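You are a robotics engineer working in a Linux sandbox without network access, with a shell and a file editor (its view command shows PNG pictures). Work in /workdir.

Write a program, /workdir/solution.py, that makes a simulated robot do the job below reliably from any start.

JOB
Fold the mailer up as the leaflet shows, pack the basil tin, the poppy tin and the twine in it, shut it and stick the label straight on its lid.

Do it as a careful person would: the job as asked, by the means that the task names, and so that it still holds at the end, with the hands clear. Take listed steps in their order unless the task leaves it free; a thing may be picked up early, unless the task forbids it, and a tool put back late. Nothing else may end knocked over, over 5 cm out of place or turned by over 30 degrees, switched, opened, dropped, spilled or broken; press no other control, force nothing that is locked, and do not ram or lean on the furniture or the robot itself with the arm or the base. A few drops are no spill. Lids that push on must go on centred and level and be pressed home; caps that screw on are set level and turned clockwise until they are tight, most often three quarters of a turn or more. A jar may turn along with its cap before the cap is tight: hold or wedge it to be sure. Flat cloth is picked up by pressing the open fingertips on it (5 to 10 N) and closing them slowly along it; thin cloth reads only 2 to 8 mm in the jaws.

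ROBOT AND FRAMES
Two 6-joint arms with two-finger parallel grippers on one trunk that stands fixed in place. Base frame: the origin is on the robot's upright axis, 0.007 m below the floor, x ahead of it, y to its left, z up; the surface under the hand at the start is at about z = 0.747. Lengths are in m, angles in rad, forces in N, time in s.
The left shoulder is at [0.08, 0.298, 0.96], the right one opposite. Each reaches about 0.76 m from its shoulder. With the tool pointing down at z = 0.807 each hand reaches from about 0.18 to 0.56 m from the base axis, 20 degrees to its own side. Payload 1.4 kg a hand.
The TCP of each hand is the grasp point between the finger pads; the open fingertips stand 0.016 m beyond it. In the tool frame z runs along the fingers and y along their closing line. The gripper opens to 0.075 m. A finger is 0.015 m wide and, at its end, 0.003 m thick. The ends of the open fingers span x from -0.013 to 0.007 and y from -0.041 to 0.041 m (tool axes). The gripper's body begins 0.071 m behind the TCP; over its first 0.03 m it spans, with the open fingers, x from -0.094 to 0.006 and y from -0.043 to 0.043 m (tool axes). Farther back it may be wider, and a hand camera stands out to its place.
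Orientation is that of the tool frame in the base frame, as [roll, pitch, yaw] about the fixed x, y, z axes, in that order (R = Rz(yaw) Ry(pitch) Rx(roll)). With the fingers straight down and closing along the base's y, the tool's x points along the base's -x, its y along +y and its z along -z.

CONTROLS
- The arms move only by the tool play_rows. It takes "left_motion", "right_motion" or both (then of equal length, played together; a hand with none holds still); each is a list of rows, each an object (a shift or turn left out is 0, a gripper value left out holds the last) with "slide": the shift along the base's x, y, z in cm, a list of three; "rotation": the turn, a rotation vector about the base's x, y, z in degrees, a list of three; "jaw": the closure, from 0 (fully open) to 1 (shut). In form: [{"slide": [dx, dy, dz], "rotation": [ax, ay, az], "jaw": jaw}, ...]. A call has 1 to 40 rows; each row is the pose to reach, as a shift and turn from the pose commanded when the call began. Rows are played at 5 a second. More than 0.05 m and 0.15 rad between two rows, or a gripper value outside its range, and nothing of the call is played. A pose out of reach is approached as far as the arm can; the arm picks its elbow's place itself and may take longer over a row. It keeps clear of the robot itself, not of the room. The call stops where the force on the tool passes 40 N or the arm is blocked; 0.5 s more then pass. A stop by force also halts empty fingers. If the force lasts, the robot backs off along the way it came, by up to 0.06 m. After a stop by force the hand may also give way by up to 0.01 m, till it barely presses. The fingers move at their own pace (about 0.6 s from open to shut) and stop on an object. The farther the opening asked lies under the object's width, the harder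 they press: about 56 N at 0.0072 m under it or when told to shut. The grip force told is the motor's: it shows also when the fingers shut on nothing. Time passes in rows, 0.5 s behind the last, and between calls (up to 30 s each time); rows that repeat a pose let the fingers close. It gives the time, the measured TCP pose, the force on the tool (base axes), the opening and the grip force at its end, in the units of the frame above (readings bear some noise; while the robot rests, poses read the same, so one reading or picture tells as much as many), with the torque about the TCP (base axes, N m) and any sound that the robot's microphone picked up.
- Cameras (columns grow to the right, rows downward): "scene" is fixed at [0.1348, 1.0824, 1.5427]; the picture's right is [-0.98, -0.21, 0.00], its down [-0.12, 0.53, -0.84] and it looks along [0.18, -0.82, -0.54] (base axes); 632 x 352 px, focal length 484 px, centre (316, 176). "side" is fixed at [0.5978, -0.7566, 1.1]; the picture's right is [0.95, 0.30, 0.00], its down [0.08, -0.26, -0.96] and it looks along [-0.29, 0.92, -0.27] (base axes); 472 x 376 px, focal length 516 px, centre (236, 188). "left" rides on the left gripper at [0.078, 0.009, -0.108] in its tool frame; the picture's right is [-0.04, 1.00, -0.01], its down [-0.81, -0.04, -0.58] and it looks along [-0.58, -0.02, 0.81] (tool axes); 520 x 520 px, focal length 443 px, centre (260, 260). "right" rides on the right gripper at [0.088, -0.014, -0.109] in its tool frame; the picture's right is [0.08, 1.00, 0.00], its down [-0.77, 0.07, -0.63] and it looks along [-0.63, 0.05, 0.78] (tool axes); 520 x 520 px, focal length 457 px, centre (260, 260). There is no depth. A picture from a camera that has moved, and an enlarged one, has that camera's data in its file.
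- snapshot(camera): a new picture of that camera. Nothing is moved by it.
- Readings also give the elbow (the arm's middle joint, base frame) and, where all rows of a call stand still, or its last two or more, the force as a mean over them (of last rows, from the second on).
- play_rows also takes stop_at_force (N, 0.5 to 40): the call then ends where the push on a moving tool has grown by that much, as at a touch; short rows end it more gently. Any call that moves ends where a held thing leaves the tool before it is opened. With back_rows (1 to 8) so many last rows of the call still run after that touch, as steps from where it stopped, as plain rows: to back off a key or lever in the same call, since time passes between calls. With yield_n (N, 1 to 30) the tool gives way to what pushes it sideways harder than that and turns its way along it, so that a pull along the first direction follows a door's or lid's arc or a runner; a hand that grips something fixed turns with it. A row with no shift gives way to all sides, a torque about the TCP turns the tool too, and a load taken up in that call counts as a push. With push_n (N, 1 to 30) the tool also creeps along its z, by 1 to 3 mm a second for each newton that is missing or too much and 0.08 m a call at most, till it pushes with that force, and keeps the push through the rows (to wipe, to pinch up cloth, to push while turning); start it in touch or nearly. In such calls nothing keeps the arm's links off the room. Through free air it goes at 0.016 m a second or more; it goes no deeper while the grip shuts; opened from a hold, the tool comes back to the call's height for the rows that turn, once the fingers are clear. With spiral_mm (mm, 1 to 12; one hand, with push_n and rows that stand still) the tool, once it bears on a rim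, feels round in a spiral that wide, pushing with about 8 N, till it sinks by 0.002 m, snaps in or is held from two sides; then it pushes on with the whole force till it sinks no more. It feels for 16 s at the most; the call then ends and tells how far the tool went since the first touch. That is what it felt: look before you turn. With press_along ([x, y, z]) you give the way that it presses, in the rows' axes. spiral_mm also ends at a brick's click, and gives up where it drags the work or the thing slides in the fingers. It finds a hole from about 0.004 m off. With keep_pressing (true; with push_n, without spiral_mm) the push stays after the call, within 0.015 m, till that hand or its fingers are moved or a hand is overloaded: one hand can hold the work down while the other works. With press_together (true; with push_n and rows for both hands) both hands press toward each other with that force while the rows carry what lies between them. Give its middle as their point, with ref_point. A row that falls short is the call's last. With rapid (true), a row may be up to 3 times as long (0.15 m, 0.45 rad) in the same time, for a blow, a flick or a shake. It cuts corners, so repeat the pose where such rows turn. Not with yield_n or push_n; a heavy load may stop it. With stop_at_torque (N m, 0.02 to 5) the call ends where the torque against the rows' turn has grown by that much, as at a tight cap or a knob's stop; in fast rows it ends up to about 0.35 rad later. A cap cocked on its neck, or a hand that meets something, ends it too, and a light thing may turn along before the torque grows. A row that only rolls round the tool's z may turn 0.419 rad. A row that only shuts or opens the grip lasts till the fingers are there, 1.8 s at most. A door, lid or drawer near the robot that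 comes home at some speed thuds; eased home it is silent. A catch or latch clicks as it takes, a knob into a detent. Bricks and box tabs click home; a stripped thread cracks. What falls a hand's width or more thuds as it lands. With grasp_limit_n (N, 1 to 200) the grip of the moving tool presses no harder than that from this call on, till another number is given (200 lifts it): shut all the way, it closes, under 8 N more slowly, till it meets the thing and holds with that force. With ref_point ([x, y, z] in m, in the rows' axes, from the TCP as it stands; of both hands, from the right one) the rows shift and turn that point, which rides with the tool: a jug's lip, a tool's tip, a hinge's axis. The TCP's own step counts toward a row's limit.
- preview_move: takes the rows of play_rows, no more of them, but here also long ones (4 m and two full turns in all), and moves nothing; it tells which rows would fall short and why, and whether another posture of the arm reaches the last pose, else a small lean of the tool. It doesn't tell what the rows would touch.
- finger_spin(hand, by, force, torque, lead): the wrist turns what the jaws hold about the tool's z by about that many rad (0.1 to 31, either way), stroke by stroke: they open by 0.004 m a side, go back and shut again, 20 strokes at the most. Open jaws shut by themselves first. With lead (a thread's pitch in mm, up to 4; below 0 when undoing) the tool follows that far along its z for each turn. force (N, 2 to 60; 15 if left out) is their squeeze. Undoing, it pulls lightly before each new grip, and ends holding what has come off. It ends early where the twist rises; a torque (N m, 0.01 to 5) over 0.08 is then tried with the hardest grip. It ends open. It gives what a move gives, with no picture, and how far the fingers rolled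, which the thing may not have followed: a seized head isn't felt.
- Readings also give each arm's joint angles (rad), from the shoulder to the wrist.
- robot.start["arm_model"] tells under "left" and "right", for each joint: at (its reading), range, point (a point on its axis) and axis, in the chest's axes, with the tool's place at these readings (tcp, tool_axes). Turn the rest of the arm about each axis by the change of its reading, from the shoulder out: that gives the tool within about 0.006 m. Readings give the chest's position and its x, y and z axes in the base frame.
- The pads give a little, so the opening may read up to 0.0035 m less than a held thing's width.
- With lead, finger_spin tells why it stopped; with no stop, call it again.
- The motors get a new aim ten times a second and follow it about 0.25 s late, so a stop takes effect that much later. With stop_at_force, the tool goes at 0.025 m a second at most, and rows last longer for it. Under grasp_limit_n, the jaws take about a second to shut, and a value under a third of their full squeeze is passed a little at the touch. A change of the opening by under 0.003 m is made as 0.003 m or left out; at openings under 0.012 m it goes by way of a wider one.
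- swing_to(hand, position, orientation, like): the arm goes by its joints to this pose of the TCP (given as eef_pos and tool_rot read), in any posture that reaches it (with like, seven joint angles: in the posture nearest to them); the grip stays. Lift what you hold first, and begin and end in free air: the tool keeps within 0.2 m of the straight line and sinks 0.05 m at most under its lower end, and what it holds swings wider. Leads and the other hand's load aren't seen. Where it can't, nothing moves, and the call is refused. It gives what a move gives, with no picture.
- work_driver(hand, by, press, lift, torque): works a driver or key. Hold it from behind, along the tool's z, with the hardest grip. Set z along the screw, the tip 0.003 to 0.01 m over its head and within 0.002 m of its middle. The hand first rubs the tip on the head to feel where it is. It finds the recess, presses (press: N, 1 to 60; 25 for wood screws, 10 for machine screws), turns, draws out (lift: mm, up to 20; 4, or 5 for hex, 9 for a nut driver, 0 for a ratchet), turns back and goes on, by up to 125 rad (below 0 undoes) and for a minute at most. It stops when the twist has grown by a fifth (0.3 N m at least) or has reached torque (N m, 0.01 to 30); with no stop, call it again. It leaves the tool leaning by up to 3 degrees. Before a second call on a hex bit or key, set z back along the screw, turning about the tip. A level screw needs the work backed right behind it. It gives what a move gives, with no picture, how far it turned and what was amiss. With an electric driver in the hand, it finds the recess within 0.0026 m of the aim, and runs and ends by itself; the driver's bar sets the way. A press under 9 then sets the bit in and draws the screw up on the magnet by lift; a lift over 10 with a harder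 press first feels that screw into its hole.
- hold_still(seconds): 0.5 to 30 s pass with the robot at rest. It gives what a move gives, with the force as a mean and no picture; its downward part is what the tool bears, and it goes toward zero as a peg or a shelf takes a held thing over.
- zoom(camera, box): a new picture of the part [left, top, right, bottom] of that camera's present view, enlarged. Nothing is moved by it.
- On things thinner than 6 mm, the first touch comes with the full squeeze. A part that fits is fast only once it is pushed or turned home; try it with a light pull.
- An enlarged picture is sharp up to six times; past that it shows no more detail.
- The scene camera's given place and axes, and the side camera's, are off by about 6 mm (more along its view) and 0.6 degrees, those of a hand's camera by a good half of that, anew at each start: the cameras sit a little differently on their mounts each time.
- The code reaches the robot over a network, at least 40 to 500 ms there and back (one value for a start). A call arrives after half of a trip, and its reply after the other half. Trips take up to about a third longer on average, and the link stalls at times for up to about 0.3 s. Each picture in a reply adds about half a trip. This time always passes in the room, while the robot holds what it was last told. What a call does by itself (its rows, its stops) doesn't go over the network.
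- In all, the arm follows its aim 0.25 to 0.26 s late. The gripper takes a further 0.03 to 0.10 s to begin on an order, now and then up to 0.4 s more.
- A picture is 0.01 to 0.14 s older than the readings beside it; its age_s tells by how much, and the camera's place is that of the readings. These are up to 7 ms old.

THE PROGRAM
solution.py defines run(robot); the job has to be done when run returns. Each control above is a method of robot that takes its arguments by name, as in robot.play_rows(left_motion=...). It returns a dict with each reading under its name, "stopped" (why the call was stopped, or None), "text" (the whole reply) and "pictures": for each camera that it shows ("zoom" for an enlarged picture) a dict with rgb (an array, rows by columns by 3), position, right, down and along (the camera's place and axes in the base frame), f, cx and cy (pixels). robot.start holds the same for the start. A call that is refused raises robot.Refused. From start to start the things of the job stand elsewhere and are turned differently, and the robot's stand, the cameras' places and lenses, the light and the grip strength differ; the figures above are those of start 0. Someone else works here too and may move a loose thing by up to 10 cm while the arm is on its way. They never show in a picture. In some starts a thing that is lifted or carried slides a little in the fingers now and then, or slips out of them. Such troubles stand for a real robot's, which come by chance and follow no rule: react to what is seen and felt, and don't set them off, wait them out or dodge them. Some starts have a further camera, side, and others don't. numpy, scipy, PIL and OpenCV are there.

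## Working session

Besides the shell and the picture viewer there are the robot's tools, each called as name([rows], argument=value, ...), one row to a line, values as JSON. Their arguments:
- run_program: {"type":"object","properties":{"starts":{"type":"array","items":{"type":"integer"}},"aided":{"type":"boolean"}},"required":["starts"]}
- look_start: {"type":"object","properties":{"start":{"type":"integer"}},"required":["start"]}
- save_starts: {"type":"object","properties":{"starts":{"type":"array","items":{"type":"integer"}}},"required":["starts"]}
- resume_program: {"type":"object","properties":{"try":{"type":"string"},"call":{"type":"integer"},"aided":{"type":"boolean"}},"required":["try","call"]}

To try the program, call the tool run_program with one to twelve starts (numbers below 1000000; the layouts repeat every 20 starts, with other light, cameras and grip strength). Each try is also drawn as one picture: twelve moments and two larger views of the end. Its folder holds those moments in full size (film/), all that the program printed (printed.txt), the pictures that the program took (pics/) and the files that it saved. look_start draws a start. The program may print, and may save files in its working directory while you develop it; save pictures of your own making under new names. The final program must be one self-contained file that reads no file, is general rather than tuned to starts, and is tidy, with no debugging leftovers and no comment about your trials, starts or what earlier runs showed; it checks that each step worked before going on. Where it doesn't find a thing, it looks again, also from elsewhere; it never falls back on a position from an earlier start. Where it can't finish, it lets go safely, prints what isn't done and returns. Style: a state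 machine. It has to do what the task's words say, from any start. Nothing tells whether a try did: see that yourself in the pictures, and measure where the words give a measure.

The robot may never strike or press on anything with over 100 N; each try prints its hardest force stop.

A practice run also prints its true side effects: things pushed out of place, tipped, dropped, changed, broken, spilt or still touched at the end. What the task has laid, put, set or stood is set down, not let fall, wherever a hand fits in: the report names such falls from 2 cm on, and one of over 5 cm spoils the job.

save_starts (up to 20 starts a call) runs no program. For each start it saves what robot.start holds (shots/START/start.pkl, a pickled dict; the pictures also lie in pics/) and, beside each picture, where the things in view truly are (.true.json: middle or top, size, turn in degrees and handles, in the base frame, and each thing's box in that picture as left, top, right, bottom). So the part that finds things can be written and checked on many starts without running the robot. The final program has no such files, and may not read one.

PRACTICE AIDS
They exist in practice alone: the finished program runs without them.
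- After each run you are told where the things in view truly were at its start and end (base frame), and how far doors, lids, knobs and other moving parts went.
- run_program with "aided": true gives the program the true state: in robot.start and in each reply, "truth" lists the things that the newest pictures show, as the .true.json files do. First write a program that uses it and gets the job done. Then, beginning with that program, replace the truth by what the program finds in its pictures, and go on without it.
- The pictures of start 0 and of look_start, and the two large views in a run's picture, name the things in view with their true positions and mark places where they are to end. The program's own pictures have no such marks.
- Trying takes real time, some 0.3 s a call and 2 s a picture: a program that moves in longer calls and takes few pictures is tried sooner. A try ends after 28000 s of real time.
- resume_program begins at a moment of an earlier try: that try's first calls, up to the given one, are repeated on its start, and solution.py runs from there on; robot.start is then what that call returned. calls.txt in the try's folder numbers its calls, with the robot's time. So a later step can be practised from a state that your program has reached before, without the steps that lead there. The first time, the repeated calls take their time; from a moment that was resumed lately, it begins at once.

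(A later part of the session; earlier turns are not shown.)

```bash
cd /workdir && ls src && wc -l src/*.py && ls runs | tail -15 && ls runs/075_start115
```

```text
a_kin.py
b_model.py
c_vision.py
cc_shape.py
cd_things.py
d_arm.py
e_site.py
f_job.py
g_fold.py
h_pack.py
i_main.py
   152 src/a_kin.py
    98 src/b_model.py
   178 src/c_vision.py
   155 src/cc_shape.py
   115 src/cd_things.py
   303 src/d_arm.py
   153 src/e_site.py
   144 src/f_job.py
   453 src/g_fold.py
   217 src/h_pack.py
   151 src/i_main.py
  2119 total
074_start7
074_start8
074_start9
075_start100
075_start101
075_start102
075_start106
075_start108
075_start109
075_start110
075_start114
075_start115
075_start116
075_start117
075_start119
calls.txt
film
film.png
log.pkl
pics
printed.txt
solution.py
state_116_SQUARE.pkl
state_178_LIFT.pkl
state_195_LIFT.pkl
state_1_FIND.pkl
state_213_FRONT.pkl
state_253_FRONT.pkl
state_288_FRONT.pkl
state_310_BACK.pkl
state_351_RIGHT_EARS.pkl
state_387_LEFT_EARS.pkl
state_433_LEFT_SIDE.pkl
state_473_RIGHT_SIDE.pkl
state_50_CLEAR.pkl
state_510_BASIL.pkl
state_571_BASIL.pkl
state_71_CLEAR.pkl
state_92_CLEAR.pkl
trace.txt
```

```bash
cd /workdir && cat src/i_main.py
```

```text
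# ------------------------------------------------------- the state machine

# The room that the left hand needs beside the mailer.
LEFT_ROOM = np.array([(-120, 0, 0), (-120, 255, 0), (-35, 293, 0), (35, 293, 0), (270, 243, 0), (270, 0, 0)])
# Where the mailer is to lie for each part of the work: how far ahead, at how far left of its middle; the turns that
# will do, the best one first; and the right border of the room that has to be free of the feeder.
STATIONS = {"flat": (320, 0, (5, 2, 8, 0), [(68, -268), (68, -170), (225, -155), (280, -95), (280, 0)]),
            "front": (386, 0, (3, 0, -3, -6, -9), [(68, -268), (68, -165), (110, -160), (175, -150), (235, -95), (235, 0)]),
            "back": (336, 0, (6, 4), [(45, -380), (45, -285), (72, -275), (72, -170), (225, -155), (225, 0)]),
            "right ears": (368, -130, (0, -3, -6, -9, -12), [(92, -378), (92, -245), (142, -245), (142, 0)]),
            "left ears": (368, 130, (0, 3, -3), [(70, -268), (70, -165), (130, -160), (130, 0)]),
            "left side": (404, 100, (0, -3, -6, -9), [(70, -240), (70, -165), (110, -160), (110, 0)]),
            "right side": (398, -100, (0, -3, -6, -9, -12, -15), [(92, -378), (92, -160), (110, -160), (110, 0)]),
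            "box": (385, 0, (0,), [(85, -190), (85, 0)])}


class Step(Enum):
    FIND = "finding the things"
    CLEAR = "making room beside the blank"
    SQUARE = "laying the blank square"
    LIFT = "lifting the lid off the table"
    FRONT = "raising the front wall"
    BACK = "raising the back wall"
    RIGHT_EARS = "folding the right ears in"
    LEFT_EARS = "folding the left ears in"
    LEFT_SIDE = "closing the left side"
    RIGHT_SIDE = "closing the right side"
    BASIL = "packing the basil tin"
    POPPY = "packing the poppy tin"
    TWINE = "packing the twine"
    WING = "folding the lid's right wing in"
    FLAP = "folding the lid's left wing and its flap in"
    SHUT = "shutting the lid"
    LABEL = "sticking the label on"
    RUB = "pressing the label down"
    DONE = "done"


class Job(Packing):
    def __init__(self, robot):
        super().__init__(robot)
        self.stations, self.attempts, self.mishaps = None, Counter(), (Trouble, robot.Refused)
        self.squared = self.labelled = self.rubbed = False

    def choose_stations(self):
        """Puts each station as near to the table's middle as the feeder allows."""
        _, y, z = self.mailer[:3, 3]
        feeder = apply(self.feeder, surface([(-43, -30), (-20, -60), (100, -60), (100, 60), (-20, 60), (-43, 30)], 6))

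        def nearest(ahead, left, turns, border):
            def cost(station):
                crowding = within([(-130, 0), (-130, border[0][1]), *border], apply(inv(station), feeder)).sum()
                return 12 * crowding + abs(station[1, 3] - np.clip(y, -15, 10)) + 6 * abs(yaw_of(station) - turns[0])

            return min((pose((ahead + left * np.sin(np.radians(yaw)), side, z), rot(Z, yaw))
                        for side, yaw in product(range(-15, 221, 5), turns)), key=cost)

        self.stations = {name: nearest(*needs) for name, needs in STATIONS.items()}

    def find(self, attempt):
        self.find_things(attempt)
        self.choose_stations()

    def zones(self):
        """Outlines on the table that the blank and the left hand will pass over."""
        card = np.vstack([apply(mailer, BLANK_RIM[0][::10]) for mailer in (self.mailer, self.stations["flat"])])
        return [card] + [apply(station, LEFT_ROOM) for station in self.stations.values()]

    def in_the_way(self):
        names = [name for name, good in self.goods.items() if zone_distance(self.zones(), good.top) < good.radius]
        return sorted(names, key=lambda name: -self.best_grip(name, self.foot(name), (20, 45))[0])

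    def square(self, attempt):
        self.bring(self.stations["flat"])
        for arm in self.arms:
            self.travel(self.other(arm), self.rest(self.other(arm)))
            self.calibrate(arm, CALIBRATION_VIEWS[1:])
        self.squared = True

    def front_up(self):
        """Whether the front wall has been folded so far over that it stands upright, which bends its ears outward."""
        ears = (self.folds["left front ear"] + self.folds["right front ear"]) / 2
        return self.folds["front"] > 80 and (ears < -24 or self.attempts[Step.FRONT] > 3)

    def ears_in(self, side):
        return min(self.folds[side + " front ear"], self.folds[side + " back ear"]) >= EAR_IN

    def plan(self):
        """For each step: what does it, what shows that it is done, and how often it may be tried."""
        left, right, folds = self.left, self.right, self.folds
        return {
            Step.FIND: (self.find, lambda: self.stations, 3),
            Step.CLEAR: (lambda _: self.park(self.in_the_way()[0], self.zones()), lambda: not self.in_the_way(), 8),
            Step.SQUARE: (self.square, lambda: self.squared, 5),
            Step.FRONT: (self.raise_front, self.front_up, 6),
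            Step.LIFT: (self.lift_back, lambda: folds["back"] > 22, 9),
            Step.BACK: (self.raise_back, lambda: folds["back"] > 65, 4),
            Step.LEFT_EARS: (lambda _: self.fold_ears(left), lambda: self.ears_in("left"), 4),
            Step.RIGHT_EARS: (lambda _: self.fold_ears(right), lambda: self.ears_in("right"), 4),
            Step.LEFT_SIDE: (lambda _: self.close_side(left), lambda: "left inner" in self.fixed, 4),
            Step.RIGHT_SIDE: (lambda _: self.close_side(right), lambda: "right inner" in self.fixed, 4),
            **{step: (lambda _, name=name: self.pack(name), partial(self.packed, name), 5)
               for step, name in zip((Step.BASIL, Step.POPPY, Step.TWINE), GOODS)},
            Step.WING: (self.bend_right_wing, lambda: folds["right wing"] > 80, 2),
            Step.FLAP: (self.bend_flap, lambda: folds["flap"] > 35, 3),
            Step.SHUT: (self.shut_lid, lambda: folds["back"] + folds["lid"] > 174, 4),
            Step.LABEL: (self.stick_label, lambda: self.labelled, 3),
            Step.RUB: (self.rub_label, lambda: self.rubbed, 3),
        }

    def let_go(self):
        """Stops pressing, puts back what is carried, opens the fingers and draws them back."""
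        for arm in self.arms:
            with suppress(*self.mishaps):
                if arm.carrying:
                    self.travel(arm, (pose(60 * Z) @ arm.taken_at, 0.0), 120)
                    self.move({arm: [arm.taken_at]}, 40)
            with suppress(*self.mishaps):
                arm.carrying = []
                self.move({arm: [0 * Z, min(OPEN, arm.gap + 16)]})
        for arm in self.arms + self.arms[:1]:
            with suppress(*self.mishaps):
                self.travel(arm, self.rest(arm))

    def run(self, step=Step.FIND):
        steps, attempts = list(Step), self.attempts
        while step is not Step.DONE:
            act, done, limit = self.plan()[step]
            if done():
                step = steps[steps.index(step) + 1]
            elif attempts[step] == limit:
                print("Not done:", "; ".join(later.value for later in steps[steps.index(step):-1]))
                break
            else:
                self.checkpoint(step, attempts[step])
                try:
                    act(attempts[step])
                    if step is not Step.FIND and step is not Step.CLEAR:
                        self.survey()
                except self.mishaps as trouble:
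                    print(f"Trouble in {step.value}: {trouble}")
                    self.let_go()
                    with suppress(*self.mishaps):
                        if self.stations:
                            self.survey()
                attempts[step] += 1
        self.let_go()


def run(robot):
    Job(robot).run()
```

```bash
cd /workdir && cat src/d_arm.py src/e_site.py
```

```text
# -------------------------------------------------------------------- arms

OPEN = 75.0
TIP = pose(16 * Z)


class Trouble(Exception):
    """A step did not work."""


def pointing(fingers, camera):
    """Hand orientation from the way the fingers point and the side on which the camera stands out."""
    z = unit(np.asarray(fingers, float))
    y = unit(np.cross(z, camera))
    return np.array([np.cross(y, z), y, z]).T


@lru_cache(None)
def hand_shape(gap):
    """Balls (x, y, z, radius) that outline a hand, in the frame of its fingertips."""
    balls = []
    for back in (0, 8, 15, 22, 32, 42, 50, 57, 69):
        reach = np.interp(back, (0, 22, 42, 57), (7, 29, 55, 94))
        thick = np.interp(back, (0, 27, 69), (1.6, 6.5, 23.7))
        balls += [(x, s * (gap / 2 + y), -back, 0) for x in np.linspace(6.5, -reach, 2 + back // 12)
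                  for y in (0, thick) for s in (1, -1)]
    balls += [(x, y, -92, 12) for x in np.linspace(-82, -6, 5) for y in np.linspace(-31, 31, 4)]
    balls += [(-44, 0, z, 33) for z in (-125, -150)] + [(-44, 0, -182, 42)]
    return np.array(balls + [(x, 0, -124, 8) for x in (10, 30, 50)] + [(85, 0, -124, 25)])


class Arm:
    """One arm: what it was told, what it reads, and where its fingertips truly are."""

    # Errors of the readings: base pose, joint zeros, sag per torque, joint scale, camera mount, lens.
    BASE, ZERO, SAG, SCALE, MOUNT, LENS = (slice(6 * k, 6 * k + 6) for k in range(6))
    SPREAD = np.r_[15, 15, 15, 0.015, 0.015, 0.02, 0.01, 0.02, 0.02, 0.05, 0.03, 0.06,
                   1e-6, 0.001, 0.001, 0.01, 0.008, 1e-6, [0.005] * 6, 3, 3, 3, [0.005] * 3, 0.008, 0.004, 0.004]
    PLAY = vec(3.5, 2.0, 1.2, 1.1, 2.2, 1.3) / 1000
    STIFFNESS = vec(80, 80, 80, 10, 10, 10)
    MIDDLE = vec(0, 0.8, 1.5, 0.6, 0, 0)

    def __init__(self, side, start):
        self.side, self.sign = side, 1 if side == "left" else -1
        self.chain = Chain(start["arm_model"][side], np.array(start["chest position"]))
        self.errors = np.zeros(len(self.SPREAD))
        self.friction, self.bias = vec(6.5, 27, 16, 18, 17, 15) / 1000, vec(0, -4.5, -1.5, 0, 0, 0) / 1000
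        self.aim = self.read_pose(start)
        self.way, self.gap_aim = np.zeros(6), 1000 * start[side + "_finger_gap"]
        self.push, self.turned, self.carrying, self.taken_at = np.zeros(3), None, [], None
        self.update(start)
        picture = Picture(start["pictures"][side])
        self.mount, self.lens = inv(self.read @ TIP) @ picture.told, (picture.f, picture.centre)
        self.goal, self.sights, self.fingers = self.tip, [], []

    def read_pose(self, reply):
        turn = Rotation.from_euler("xyz", reply[self.side + "_tool_rot"]).as_matrix()
        return pose(1000 * np.array(reply[self.side + "_eef_pos"]), turn)

    def update(self, reply):
        self.read = self.read_pose(reply)
        self.q = self.chain.joints(reply[self.side + "_joint angles"])
        finer = self.chain.inverse(self.read)
        if np.abs(finer - self.q).max() < 0.01:
            self.q = finer
        self.lag = self.chain.inverse(self.aim) - self.q
        self.slack = np.clip((self.lag - self.bias) / self.friction, -1, 1)
        self.gap = 1000 * reply[self.side + "_finger_gap"]
        self.force = np.array(reply[self.side + "_ft_force"])

    def joint_errors(self, q, slack, errors):
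        return (errors[self.ZERO] + errors[self.SAG] * self.chain.load(q) + errors[self.SCALE] * (q - self.MIDDLE)
                - self.PLAY * slack)

    def tip_at(self, q, slack, errors):
        true = self.chain.forward(q + self.joint_errors(q, slack, errors))
        return self.base_error(errors) @ true @ TIP

    def base_error(self, errors):
        return pose(self.chain.base) @ nudge(errors[self.BASE]) @ pose(-self.chain.base)

    @property
    def tip(self):
        return self.tip_at(self.q, self.slack, self.errors)

    def joints_for(self, tip):
        """The readings at which the fingertips truly stand at this pose."""
        true = self.chain.inverse(inv(self.base_error(self.errors)) @ tip @ inv(TIP))
        return true - self.joint_errors(true - self.errors[self.ZERO], 0, self.errors)

    def margin(self, tip):
        return self.chain.margin(self.joints_for(tip))

    def joints_near(self, tip):
        """The same, but clear of the joints' stops: where need be the hand turns a little about its fingertips."""
        def misfit(q):
            T = self.tip_at(q, 0, self.errors)
            return np.r_[(T - tip)[:3, 3], 15 * rot_log(T[:3, :3] @ tip[:3, :3].T)]

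        q, bounds = self.joints_for(tip), (self.chain.low + 0.08, self.chain.high - 0.08)
        if self.chain.margin(q) < 0.08:
            q = least_squares(misfit, np.clip(q, *bounds), lambda q: np.vstack([self.levers(q), 15 * self.chain.jacobian(q)[3:]]),
                              bounds, "dogbox", xtol=1e-4, max_nfev=60).x
            if np.any(apart(self.tip_at(q, 0, self.errors), tip) > vec(3, 0.5)):
                raise Trouble(f"the {self.side} arm can't reach {tip[:3, 3].round()}")
        return q

    def balls(self, q, gap, laden=True):
        """Middles and radii of balls that outline the hand, what it carries and the forearm."""
        (*_, elbow, wrist, centre, _), (*_, pitch, swing, _) = self.chain.frames(q)[1:]
        hand = np.vstack([hand_shape(round(self.gap if self.carrying else gap)), *self.carrying * laden])
        links = np.vstack([np.linspace(wrist, elbow, 7), centre - 45 * swing, centre - 74 * swing, wrist + 10 * pitch, wrist - 10 * pitch])
        return (np.vstack([apply(self.tip_at(q, 0, self.errors), hand[:, :3]), apply(self.base_error(self.errors), links)]),
                np.r_[hand[:, 3], 42, [36] * 6, 38, 38, 40, 40])

    def drag(self, q):
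        """How far each moving joint trails its aim."""
        return self.friction + vec(0, 0.002 * (abs(self.chain.load(q)[1]) - 9), 0, 0, 0, 0)

    def levers(self, q):
        J = self.chain.jacobian(q)
        return J[:3] + np.cross(J[3:].T, TIP[2, 3] * J[3:, 5]).T

    def bend(self, q):
        """Matrix of how far (rad) the joints yield to a newton on the fingertips."""
        return (self.levers(q) / self.STIFFNESS).T / 1000

    def lead(self, q, way, push):
        """The aim that brings the joints to q against their friction and play, with the fingertips pushing."""
        return q + way * (self.drag(q) + self.PLAY) + self.bias + self.bend(q) @ push

    def give(self):
        """Matrix of how far (mm) the fingertips yield to a newton."""
        return self.levers(self.q) @ self.bend(self.q)

    def short(self):
        """What is left (mm) of the way to the goal."""
        return (self.goal - self.tip)[:3, 3]

    def place_camera(self, picture):
        """Corrects a picture's pose and lens by what is known of this arm's errors."""
        picture.pose = self.tip @ inv(self.read @ TIP) @ picture.told @ nudge(self.errors[self.MOUNT])
        zoom, *shift = self.errors[self.LENS]
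        picture.f, picture.centre = picture.f * (1 + zoom), picture.centre + picture.f * np.array(shift)

    def pixel_misfit(self, matches, camera, errors):
        points, pixels, normals = matches
        local, (zoom, *shift), (f, centre) = apply(inv(camera), points), errors[self.LENS], self.lens
        return np.sum((centre + f * ((1 + zoom) * local[:, :2] / local[:, 2:] + shift) - pixels) * normals, 1)

    def add_sight(self, matches, camera):
        """Keeps matches between known points and pixels, allowing for a little unmodelled error at each pose."""
        matches = [column[::len(column) // 100 + 1] for column in matches]
        r = self.pixel_misfit(matches, camera, self.errors)
        J = np.array([self.pixel_misfit(matches, camera @ nudge(v), self.errors) - r
                      for v in np.diag(np.repeat([0.5, 0.0015], 3))]).T
        noise = np.diag(0.7 ** 2 + 2 * r ** 2) + J @ J.T
        self.sights.append((self.q, self.slack, matches, np.linalg.inv(np.linalg.cholesky(noise))))

    def calibrate(self):
        def misfit(errors):
            mount = self.mount @ nudge(errors[self.MOUNT])
            return np.concatenate(
                [self.pixel_misfit(matches, mount, errors) for matches in self.fingers]
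                + [white @ self.pixel_misfit(matches, self.tip_at(q, slack, errors) @ mount, errors)
                   for q, slack, matches, white in self.sights])

        self.errors, _ = gauss_newton(misfit, self.errors, self.SPREAD, 2, 50)
        self.errors, _ = gauss_newton(misfit, self.errors, self.SPREAD, 1, 3)
        self.goal = self.tip


class Body:
    """Both arms and the cameras."""

    def __init__(self, robot):
        self.robot = robot
        self.left, self.right = self.arms = Arm("left", robot.start), Arm("right", robot.start)
        self.card_green = {"left": 0.3, "right": 0.3, "scene": 0.3}
        self.scene_error = np.eye(4)
        self.scene_view = Picture(robot.snapshot(camera="scene")["pictures"]["scene"])
        self.heard, self.resting = "", False

    def note(self, reply):
        for arm in self.arms:
            arm.update(reply)
        self.heard += " ".join(re.findall("heard:.*", reply["text"]))
        self.resting = False

    def play(self, aims, **options):
        """Plays lists of (joint aim, gap), one for each arm that moves, as rows."""
        steps = [{arm: (arm.chain.forward(np.clip(q, arm.chain.low + 0.01, arm.chain.high - 0.01)), gap)
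                  for arm, (q, gap) in zip(aims, step)} for step in zip(*aims.values())]
        while steps:
            rows = [{arm: (arm.aim, arm.gap_aim) for arm in aims}]
            for ends in steps:
                last = rows[-1]
                parts = 1 + int(max(max(np.divide(apart(last[arm][0], ends[arm][0]), (49, 0.147))) for arm in aims))
                rows += [{arm: (blend(last[arm][0], end, (k + 1) / parts), gap) for arm, (end, gap) in ends.items()}
                         for k in range(parts)]
            chunk, steps = rows[1:41], rows[41:]
            motions = {arm.side + "_motion": [
                {"slide": ((T[:3, 3] - arm.aim[:3, 3]) / 10).tolist(),
                 "rotation": np.degrees(rot_log(T[:3, :3] @ arm.aim[:3, :3].T)).tolist(),
                 "jaw": float(np.clip(1 - gap / OPEN, 0, 1))} for T, gap in (row[arm] for row in chunk)] for arm in aims}
            reply = self.robot.play_rows(**motions, **options)
            ended = reply["stopped"] or re.search(rf"would meet|out of reach[^(]*\b{len(chunk)}\b", reply["text"])
            for arm in aims:
                arm.aim, arm.gap_aim = (arm.read_pose(reply), chunk[-1][arm][1]) if ended else chunk[-1][arm]
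            self.note(reply)
            if ended:
                self.regain()
            passing = re.search(r"row (\d+)[^:\n]*: the (arm would meet|held thing left)", reply["text"])
            dropped = "left the tool" in reply["text"] and any(arm.carrying for arm in aims)
            if passing and not dropped and len(rows) > 2:
                steps = rows[int(passing[1]) + 1:] or rows[-1:]
            elif (dropped or reply["stopped"] and not passing
                  or ended and any(apart(arm.read, chunk[-1][arm][0])[0] > 35 and not arm.push.any() for arm in aims)):
                for arm in aims:
                    arm.goal, arm.push, arm.turned = arm.tip, np.zeros(3), None
                    arm.carrying = [] if dropped else arm.carrying
                raise Trouble(f"a move ended early: {reply['stopped'] or 'out of reach'}")

    def regain(self):
        """After a call that ended early the commanded poses are unknown; a swing to a given pose settles each."""
        for arm in self.arms:
            try:
                self.note(self.robot.swing_to(hand=arm.side, position=(arm.aim[:3, 3] / 1000).tolist(),
                                              orientation=Rotation.from_matrix(arm.aim[:3, :3]).as_euler("xyz").tolist()))
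            except self.robot.Refused as e:
                print('regain refused', e)
                arm.aim = arm.read

    def move(self, paths, speed=60.0, **options):
        """Moves one or both arms in step. A waypoint gives any of: fingertip pose, gap, force to push with."""
        aims = {arm: [] for arm in paths}
        last = {arm: [arm.gap_aim, arm.push, arm.goal] for arm in paths}
        turned = {arm: arm.q - arm.PLAY * arm.slack if arm.turned is None else arm.turned for arm in paths}
        ways = {arm: arm.way for arm in paths}
        for step in zip(*paths.values()):
            ends, count = {arm: list(last[arm]) for arm in paths}, 1
            for arm, waypoint in zip(paths, step):
                for part in waypoint if isinstance(waypoint, tuple) else [waypoint]:
                    ends[arm][np.ndim(part)] = part
                (gap0, push0, T0), (gap, push, T) = last[arm], ends[arm]
                change = (*apart(T0, T), abs(gap - gap0), np.linalg.norm(push - push0))
                count = max(count, 1 + int(max(change / vec(speed / 5, min(0.13, speed / 500), 20, speed / 20))))
            for arm in paths:
                (gap0, push0, T0), (gap, push, T) = last[arm], ends[arm]
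                for t in np.arange(1, count + 1) / count:
                    q = arm.joints_near(blend(T0, T, t))
                    moved = np.abs(q - turned[arm]) > 0.002
                    ways[arm] = np.where(moved, np.sign(q - turned[arm]), ways[arm])
                    turned[arm] = np.where(moved, q, turned[arm])
                    if T is T0:
                        strain = arm.bend(q) @ (push - push0)
                        ways[arm] = np.where(np.abs(strain) > arm.friction, np.sign(strain), ways[arm])
                    aims[arm].append((arm.lead(q, ways[arm], push0 + t * (push - push0)), gap0 + t * (gap - gap0)))
            last = ends
        for arm in paths:
            (_, arm.push, arm.goal), arm.way, arm.turned = last[arm], ways[arm], turned[arm]
        self.play(aims, **options)

    def settle(self, *arms, tolerance=1.2, tries=3):
        """Takes out what friction left of the last move; for hands in free air."""
        for _ in range(tries):
            aims = {}
            for arm in arms:
                if apart(arm.tip, arm.goal)[0] > tolerance:
                    q = arm.joints_near(arm.goal)
                    short = q - (arm.q - arm.PLAY * arm.slack)
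                    back = short * arm.way < -0.003
                    arm.way = np.where(back, -arm.way, arm.way)
                    aims[arm] = [(np.where(back, arm.lead(q, arm.way, arm.push), arm.q + arm.lag + short), arm.gap_aim)] * 2
            if not aims:
                return
            self.play(aims)

    def look(self, arm):
        """A picture from a hand's camera, once the arms have come to rest."""
        if not self.resting:
            self.note(self.robot.hold_still(seconds=0.7))
            self.resting = True
        data = self.robot.snapshot(camera=arm.side)["pictures"][arm.side]
        picture = Picture(data, self.card_green[arm.side])
        arm.place_camera(picture)
        return picture

    def overview(self, points=None):
        """A picture from the scene camera, enlarged about the given points."""
        self.scene_view.pose = self.scene_view.told @ self.scene_error
        if points is None:
            data = self.robot.snapshot(camera="scene")["pictures"]["scene"]
        else:
            pixels = self.scene_view.project(points).reshape(-1, 2)
            low = np.clip(pixels.min(0) - 4, 0, self.scene_view.size - 30)
            high = np.clip(pixels.max(0) + 4, low + 30, self.scene_view.size)
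            data = self.robot.zoom(camera="scene", box=[int(v) for v in (*low, *high)])["pictures"]["zoom"]
        picture = Picture(data, self.card_green["scene"])
        picture.pose = picture.told @ self.scene_error
        return picture


# ------------------------------------------------------------ hand placing

class Site:
    """Hand poses about a frame, written for the left hand and mirrored for the right one."""

    def __init__(self, frame, arm):
        self.frame, self.mirror = frame, vec(1, arm.sign, 1)

    def __call__(self, point, attitude, gap=0.0, finger=None):
        """Waypoint with the fingertips' middle at the point, or the tip of the finger that lies toward `finger`."""
        R = pointing(*(self.mirror * way for way in attitude))
        aside = 0 if finger is None else np.sign(R[:, 1] @ (self.mirror * finger)) * gap / 2
        return self.frame @ pose(self.mirror * point - aside * R[:, 1], R), gap

    def force(self, *newtons):
        return (self.frame[:3, :3] @ (self.mirror * newtons),)


def lean(ahead, inward, camera):
    """Attitude of fingers that point down, leaning by so many degrees ahead and toward the other arm."""
    return vec(np.tan(np.radians(ahead)), -np.tan(np.radians(inward)), -1), camera


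def bulge(attitude, way, length):
    """How far the shut fingers stand out from their tips' middle in a direction, over so much of their length."""
    outline = [(x, y * (1.6 + 0.18 * back), -back) for back in (0, length) for x in (6.5, -7 - back) for y in (1, -1)]
    return (np.array(outline) @ pointing(*attitude).T @ way).max()


def bearing(degrees):
    """Camera side that is turned outward from the robot's side by so much."""
    return rot(Z, -degrees) @ -X


def box_distance(points, low, high):
    beyond = np.maximum(np.subtract(low, points), np.subtract(points, high))
    return np.linalg.norm(np.maximum(beyond, 0), axis=-1) + np.minimum(beyond.max(-1), 0)


def feeder_distance(label, points):
    """Distance from the feeder, and from the end of the label that stands out over it."""
    local = apply(inv(label), points)
    return np.minimum(box_distance(local, (-20, -61, -99), (101, 61, 2)), box_distance(local, (-43, -31, -2), (0, 31, 2)))


def zone_distance(zones, point):
    """Distance along the table from the nearest of the zones, each given by points that span it."""
    return -max(cv2.pointPolygonTest(cv2.convexHull(zone[:, :2].astype(np.float32)), point[:2].tolist(), True)
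                for zone in zones)


def swung(panel, degrees, point):
    """Where a point of the flat blank gets to when its panel alone is folded."""
    return apply(hinge(*PANELS[panel][1:3], degrees), point)


class Good:
    """A tin or the twine: an upright drum."""

    def __init__(self, top, radius):
        self.top, self.radius = top, radius

    def distance(self, points):
        return np.maximum(np.hypot(*(points - self.top).T[:2]) - self.radius, points[:, 2] - self.top[2])


class Workplace(Body):
    """What is known of the things on the table, and moves that keep clear of them."""

    def __init__(self, robot):
        super().__init__(robot)
        self.mailer, self.feeder, self.goods = None, None, {}
        self.folds, self.measured, self.fixed = dict.fromkeys(PANELS, 0.0), dict.fromkeys(PANELS, 0.0), set()

    @property
    def table(self):
        return self.mailer[2, 3] - CARD / 2

    def other(self, arm):
        return self.left if arm is self.right else self.right

    def site(self, arm, offset=0 * Z):
        return Site(pose(offset) @ self.mailer @ pose(1.0 * Z), arm)

    def rest(self, arm):
        return pose((250, arm.sign * 430, 985), pointing((0.1, 0.1 * arm.sign, -1), (-1, -0.6 * arm.sign, 0))), OPEN

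    def gauge(self, arm, *ignored):
        """A function that tells how much room (mm) the arm has at given joint angles and gap."""
        card, idle = cKDTree(card_points(self.mailer, self.folds)), self.other(arm)
        middles, sizes = idle.balls(idle.q, idle.gap)
        obstacles = {"card": lambda points: card.query(points, distance_upper_bound=90)[0] - CARD,
                     "stand": lambda points: box_distance(points, (-200, -440, 0), (170, 440, 850)),
                     "arm": lambda points: (cdist(points, middles) - sizes).min(1) - 15,
                     **{name: good.distance for name, good in self.goods.items()}}
        if self.feeder is not None:
            obstacles["feeder"] = lambda points: feeder_distance(self.feeder, points)

        def room(q, gap):
            points, radii = arm.balls(q, gap)
            distances = [distance(points) for name, distance in obstacles.items() if name not in ignored]
            return (np.array(distances + [points[:, 2] - self.table + 20 * (radii == 0)]) - radii).min()

        return room

    def ease(self, arm, waypoints, room):
        """The least room at these waypoints, with the joints' stops counted in; below zero they can't be used."""
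        joints = [(arm.joints_for(tip), gap) for tip, gap in waypoints]
        return min(min(200 * (arm.chain.margin(q) - 0.05), room(q, gap)) for q, gap in joints)

    def travel(self, arm, waypoint, speed=200):
        """Takes a hand through free air, by the shortest of a few routes that keeps clear of everything."""
        (goal, gap), room = waypoint, self.gauge(arm)
        if np.allclose(goal, arm.goal) and gap == arm.gap_aim:
            return

        def detours(tip):
            ways = -70 * tip[:3, 2], 70 * Z, 150 * Z - 40 * X, vec(-20, 110 * arm.sign, 70)
            return [[]] + [[arm.joints_for(T)] for T in (pose(way) @ tip for way in ways) if arm.margin(T) > 0]

        ends = [arm.joints_near(arm.goal), arm.joints_near(goal)]
        middles = [[], [arm.joints_for(self.rest(arm)[0])]]
        routes = [np.array(ends[:1] + sum(stops, []) + ends[1:])
                  for stops in product(detours(arm.goal), middles, detours(goal))]
        first, last, best = room(ends[0], arm.gap), room(ends[1], gap), (-np.inf, None)
        for stops in sorted(routes, key=lambda route: np.abs(np.diff(route, axis=0)).sum()):
            joints = np.vstack([np.linspace(a, b, 2 + int(np.abs((b - a) * (2, 2, 1.5, 1, 1, 1)).max() / 0.11))[1:]
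                                for a, b in zip(stops, stops[1:])])
            gaps, steps = np.linspace(arm.gap_aim, gap, len(joints) + 1)[1:], np.arange(len(joints))
            wanted = np.minimum(first + 2 * steps, last + 2 * steps[::-1]).clip(max=20) - 2
            spare = min(room(q, g) - least for q, g, least in zip(joints, gaps, wanted))
            if spare > best[0] + 1:
                best = spare, [(arm.tip_at(q, 0, arm.errors), g) for q, g in zip(joints[:-1], gaps)]
            if spare >= 0:
                break
        self.trace(f'{arm.side} travel spare {best[0]:.0f} ends {first:.0f} {last:.0f}', best[0] < 0 or last < 2)
        if best[0] < -14:
            raise Trouble(f"the {arm.side} hand has no free way to {goal[:3, 3].round()}")
        self.move({arm: best[1] + [waypoint]}, speed)

    def view(self, arm, point, distance, turned=0):
        """Takes a picture of a point from above, with the camera's bearing as near to the given one as there is room."""
        room, options = self.gauge(arm), []
        toward = unit((arm.chain.base - point) * (1, 1, 0))
        for slant, side in product((10, 22, 35, 48), (0, 45, -45, 90, -90)):
            up = Z * np.cos(np.radians(slant)) + toward * np.sin(np.radians(slant))
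            R = pointing(-up, rot(Z, -arm.sign * side) @ toward) @ rot(Y, 24)
            waypoint = pose(point + distance * up - R @ (85, 0, -124), R), arm.gap_aim if arm.carrying else OPEN
            options.append((min(15, self.ease(arm, [waypoint], room)) - slant / 10 - abs(side - turned) / 45, waypoint))
        self.travel(arm, max(options, key=lambda option: option[0])[1])
        return self.look(arm)
```

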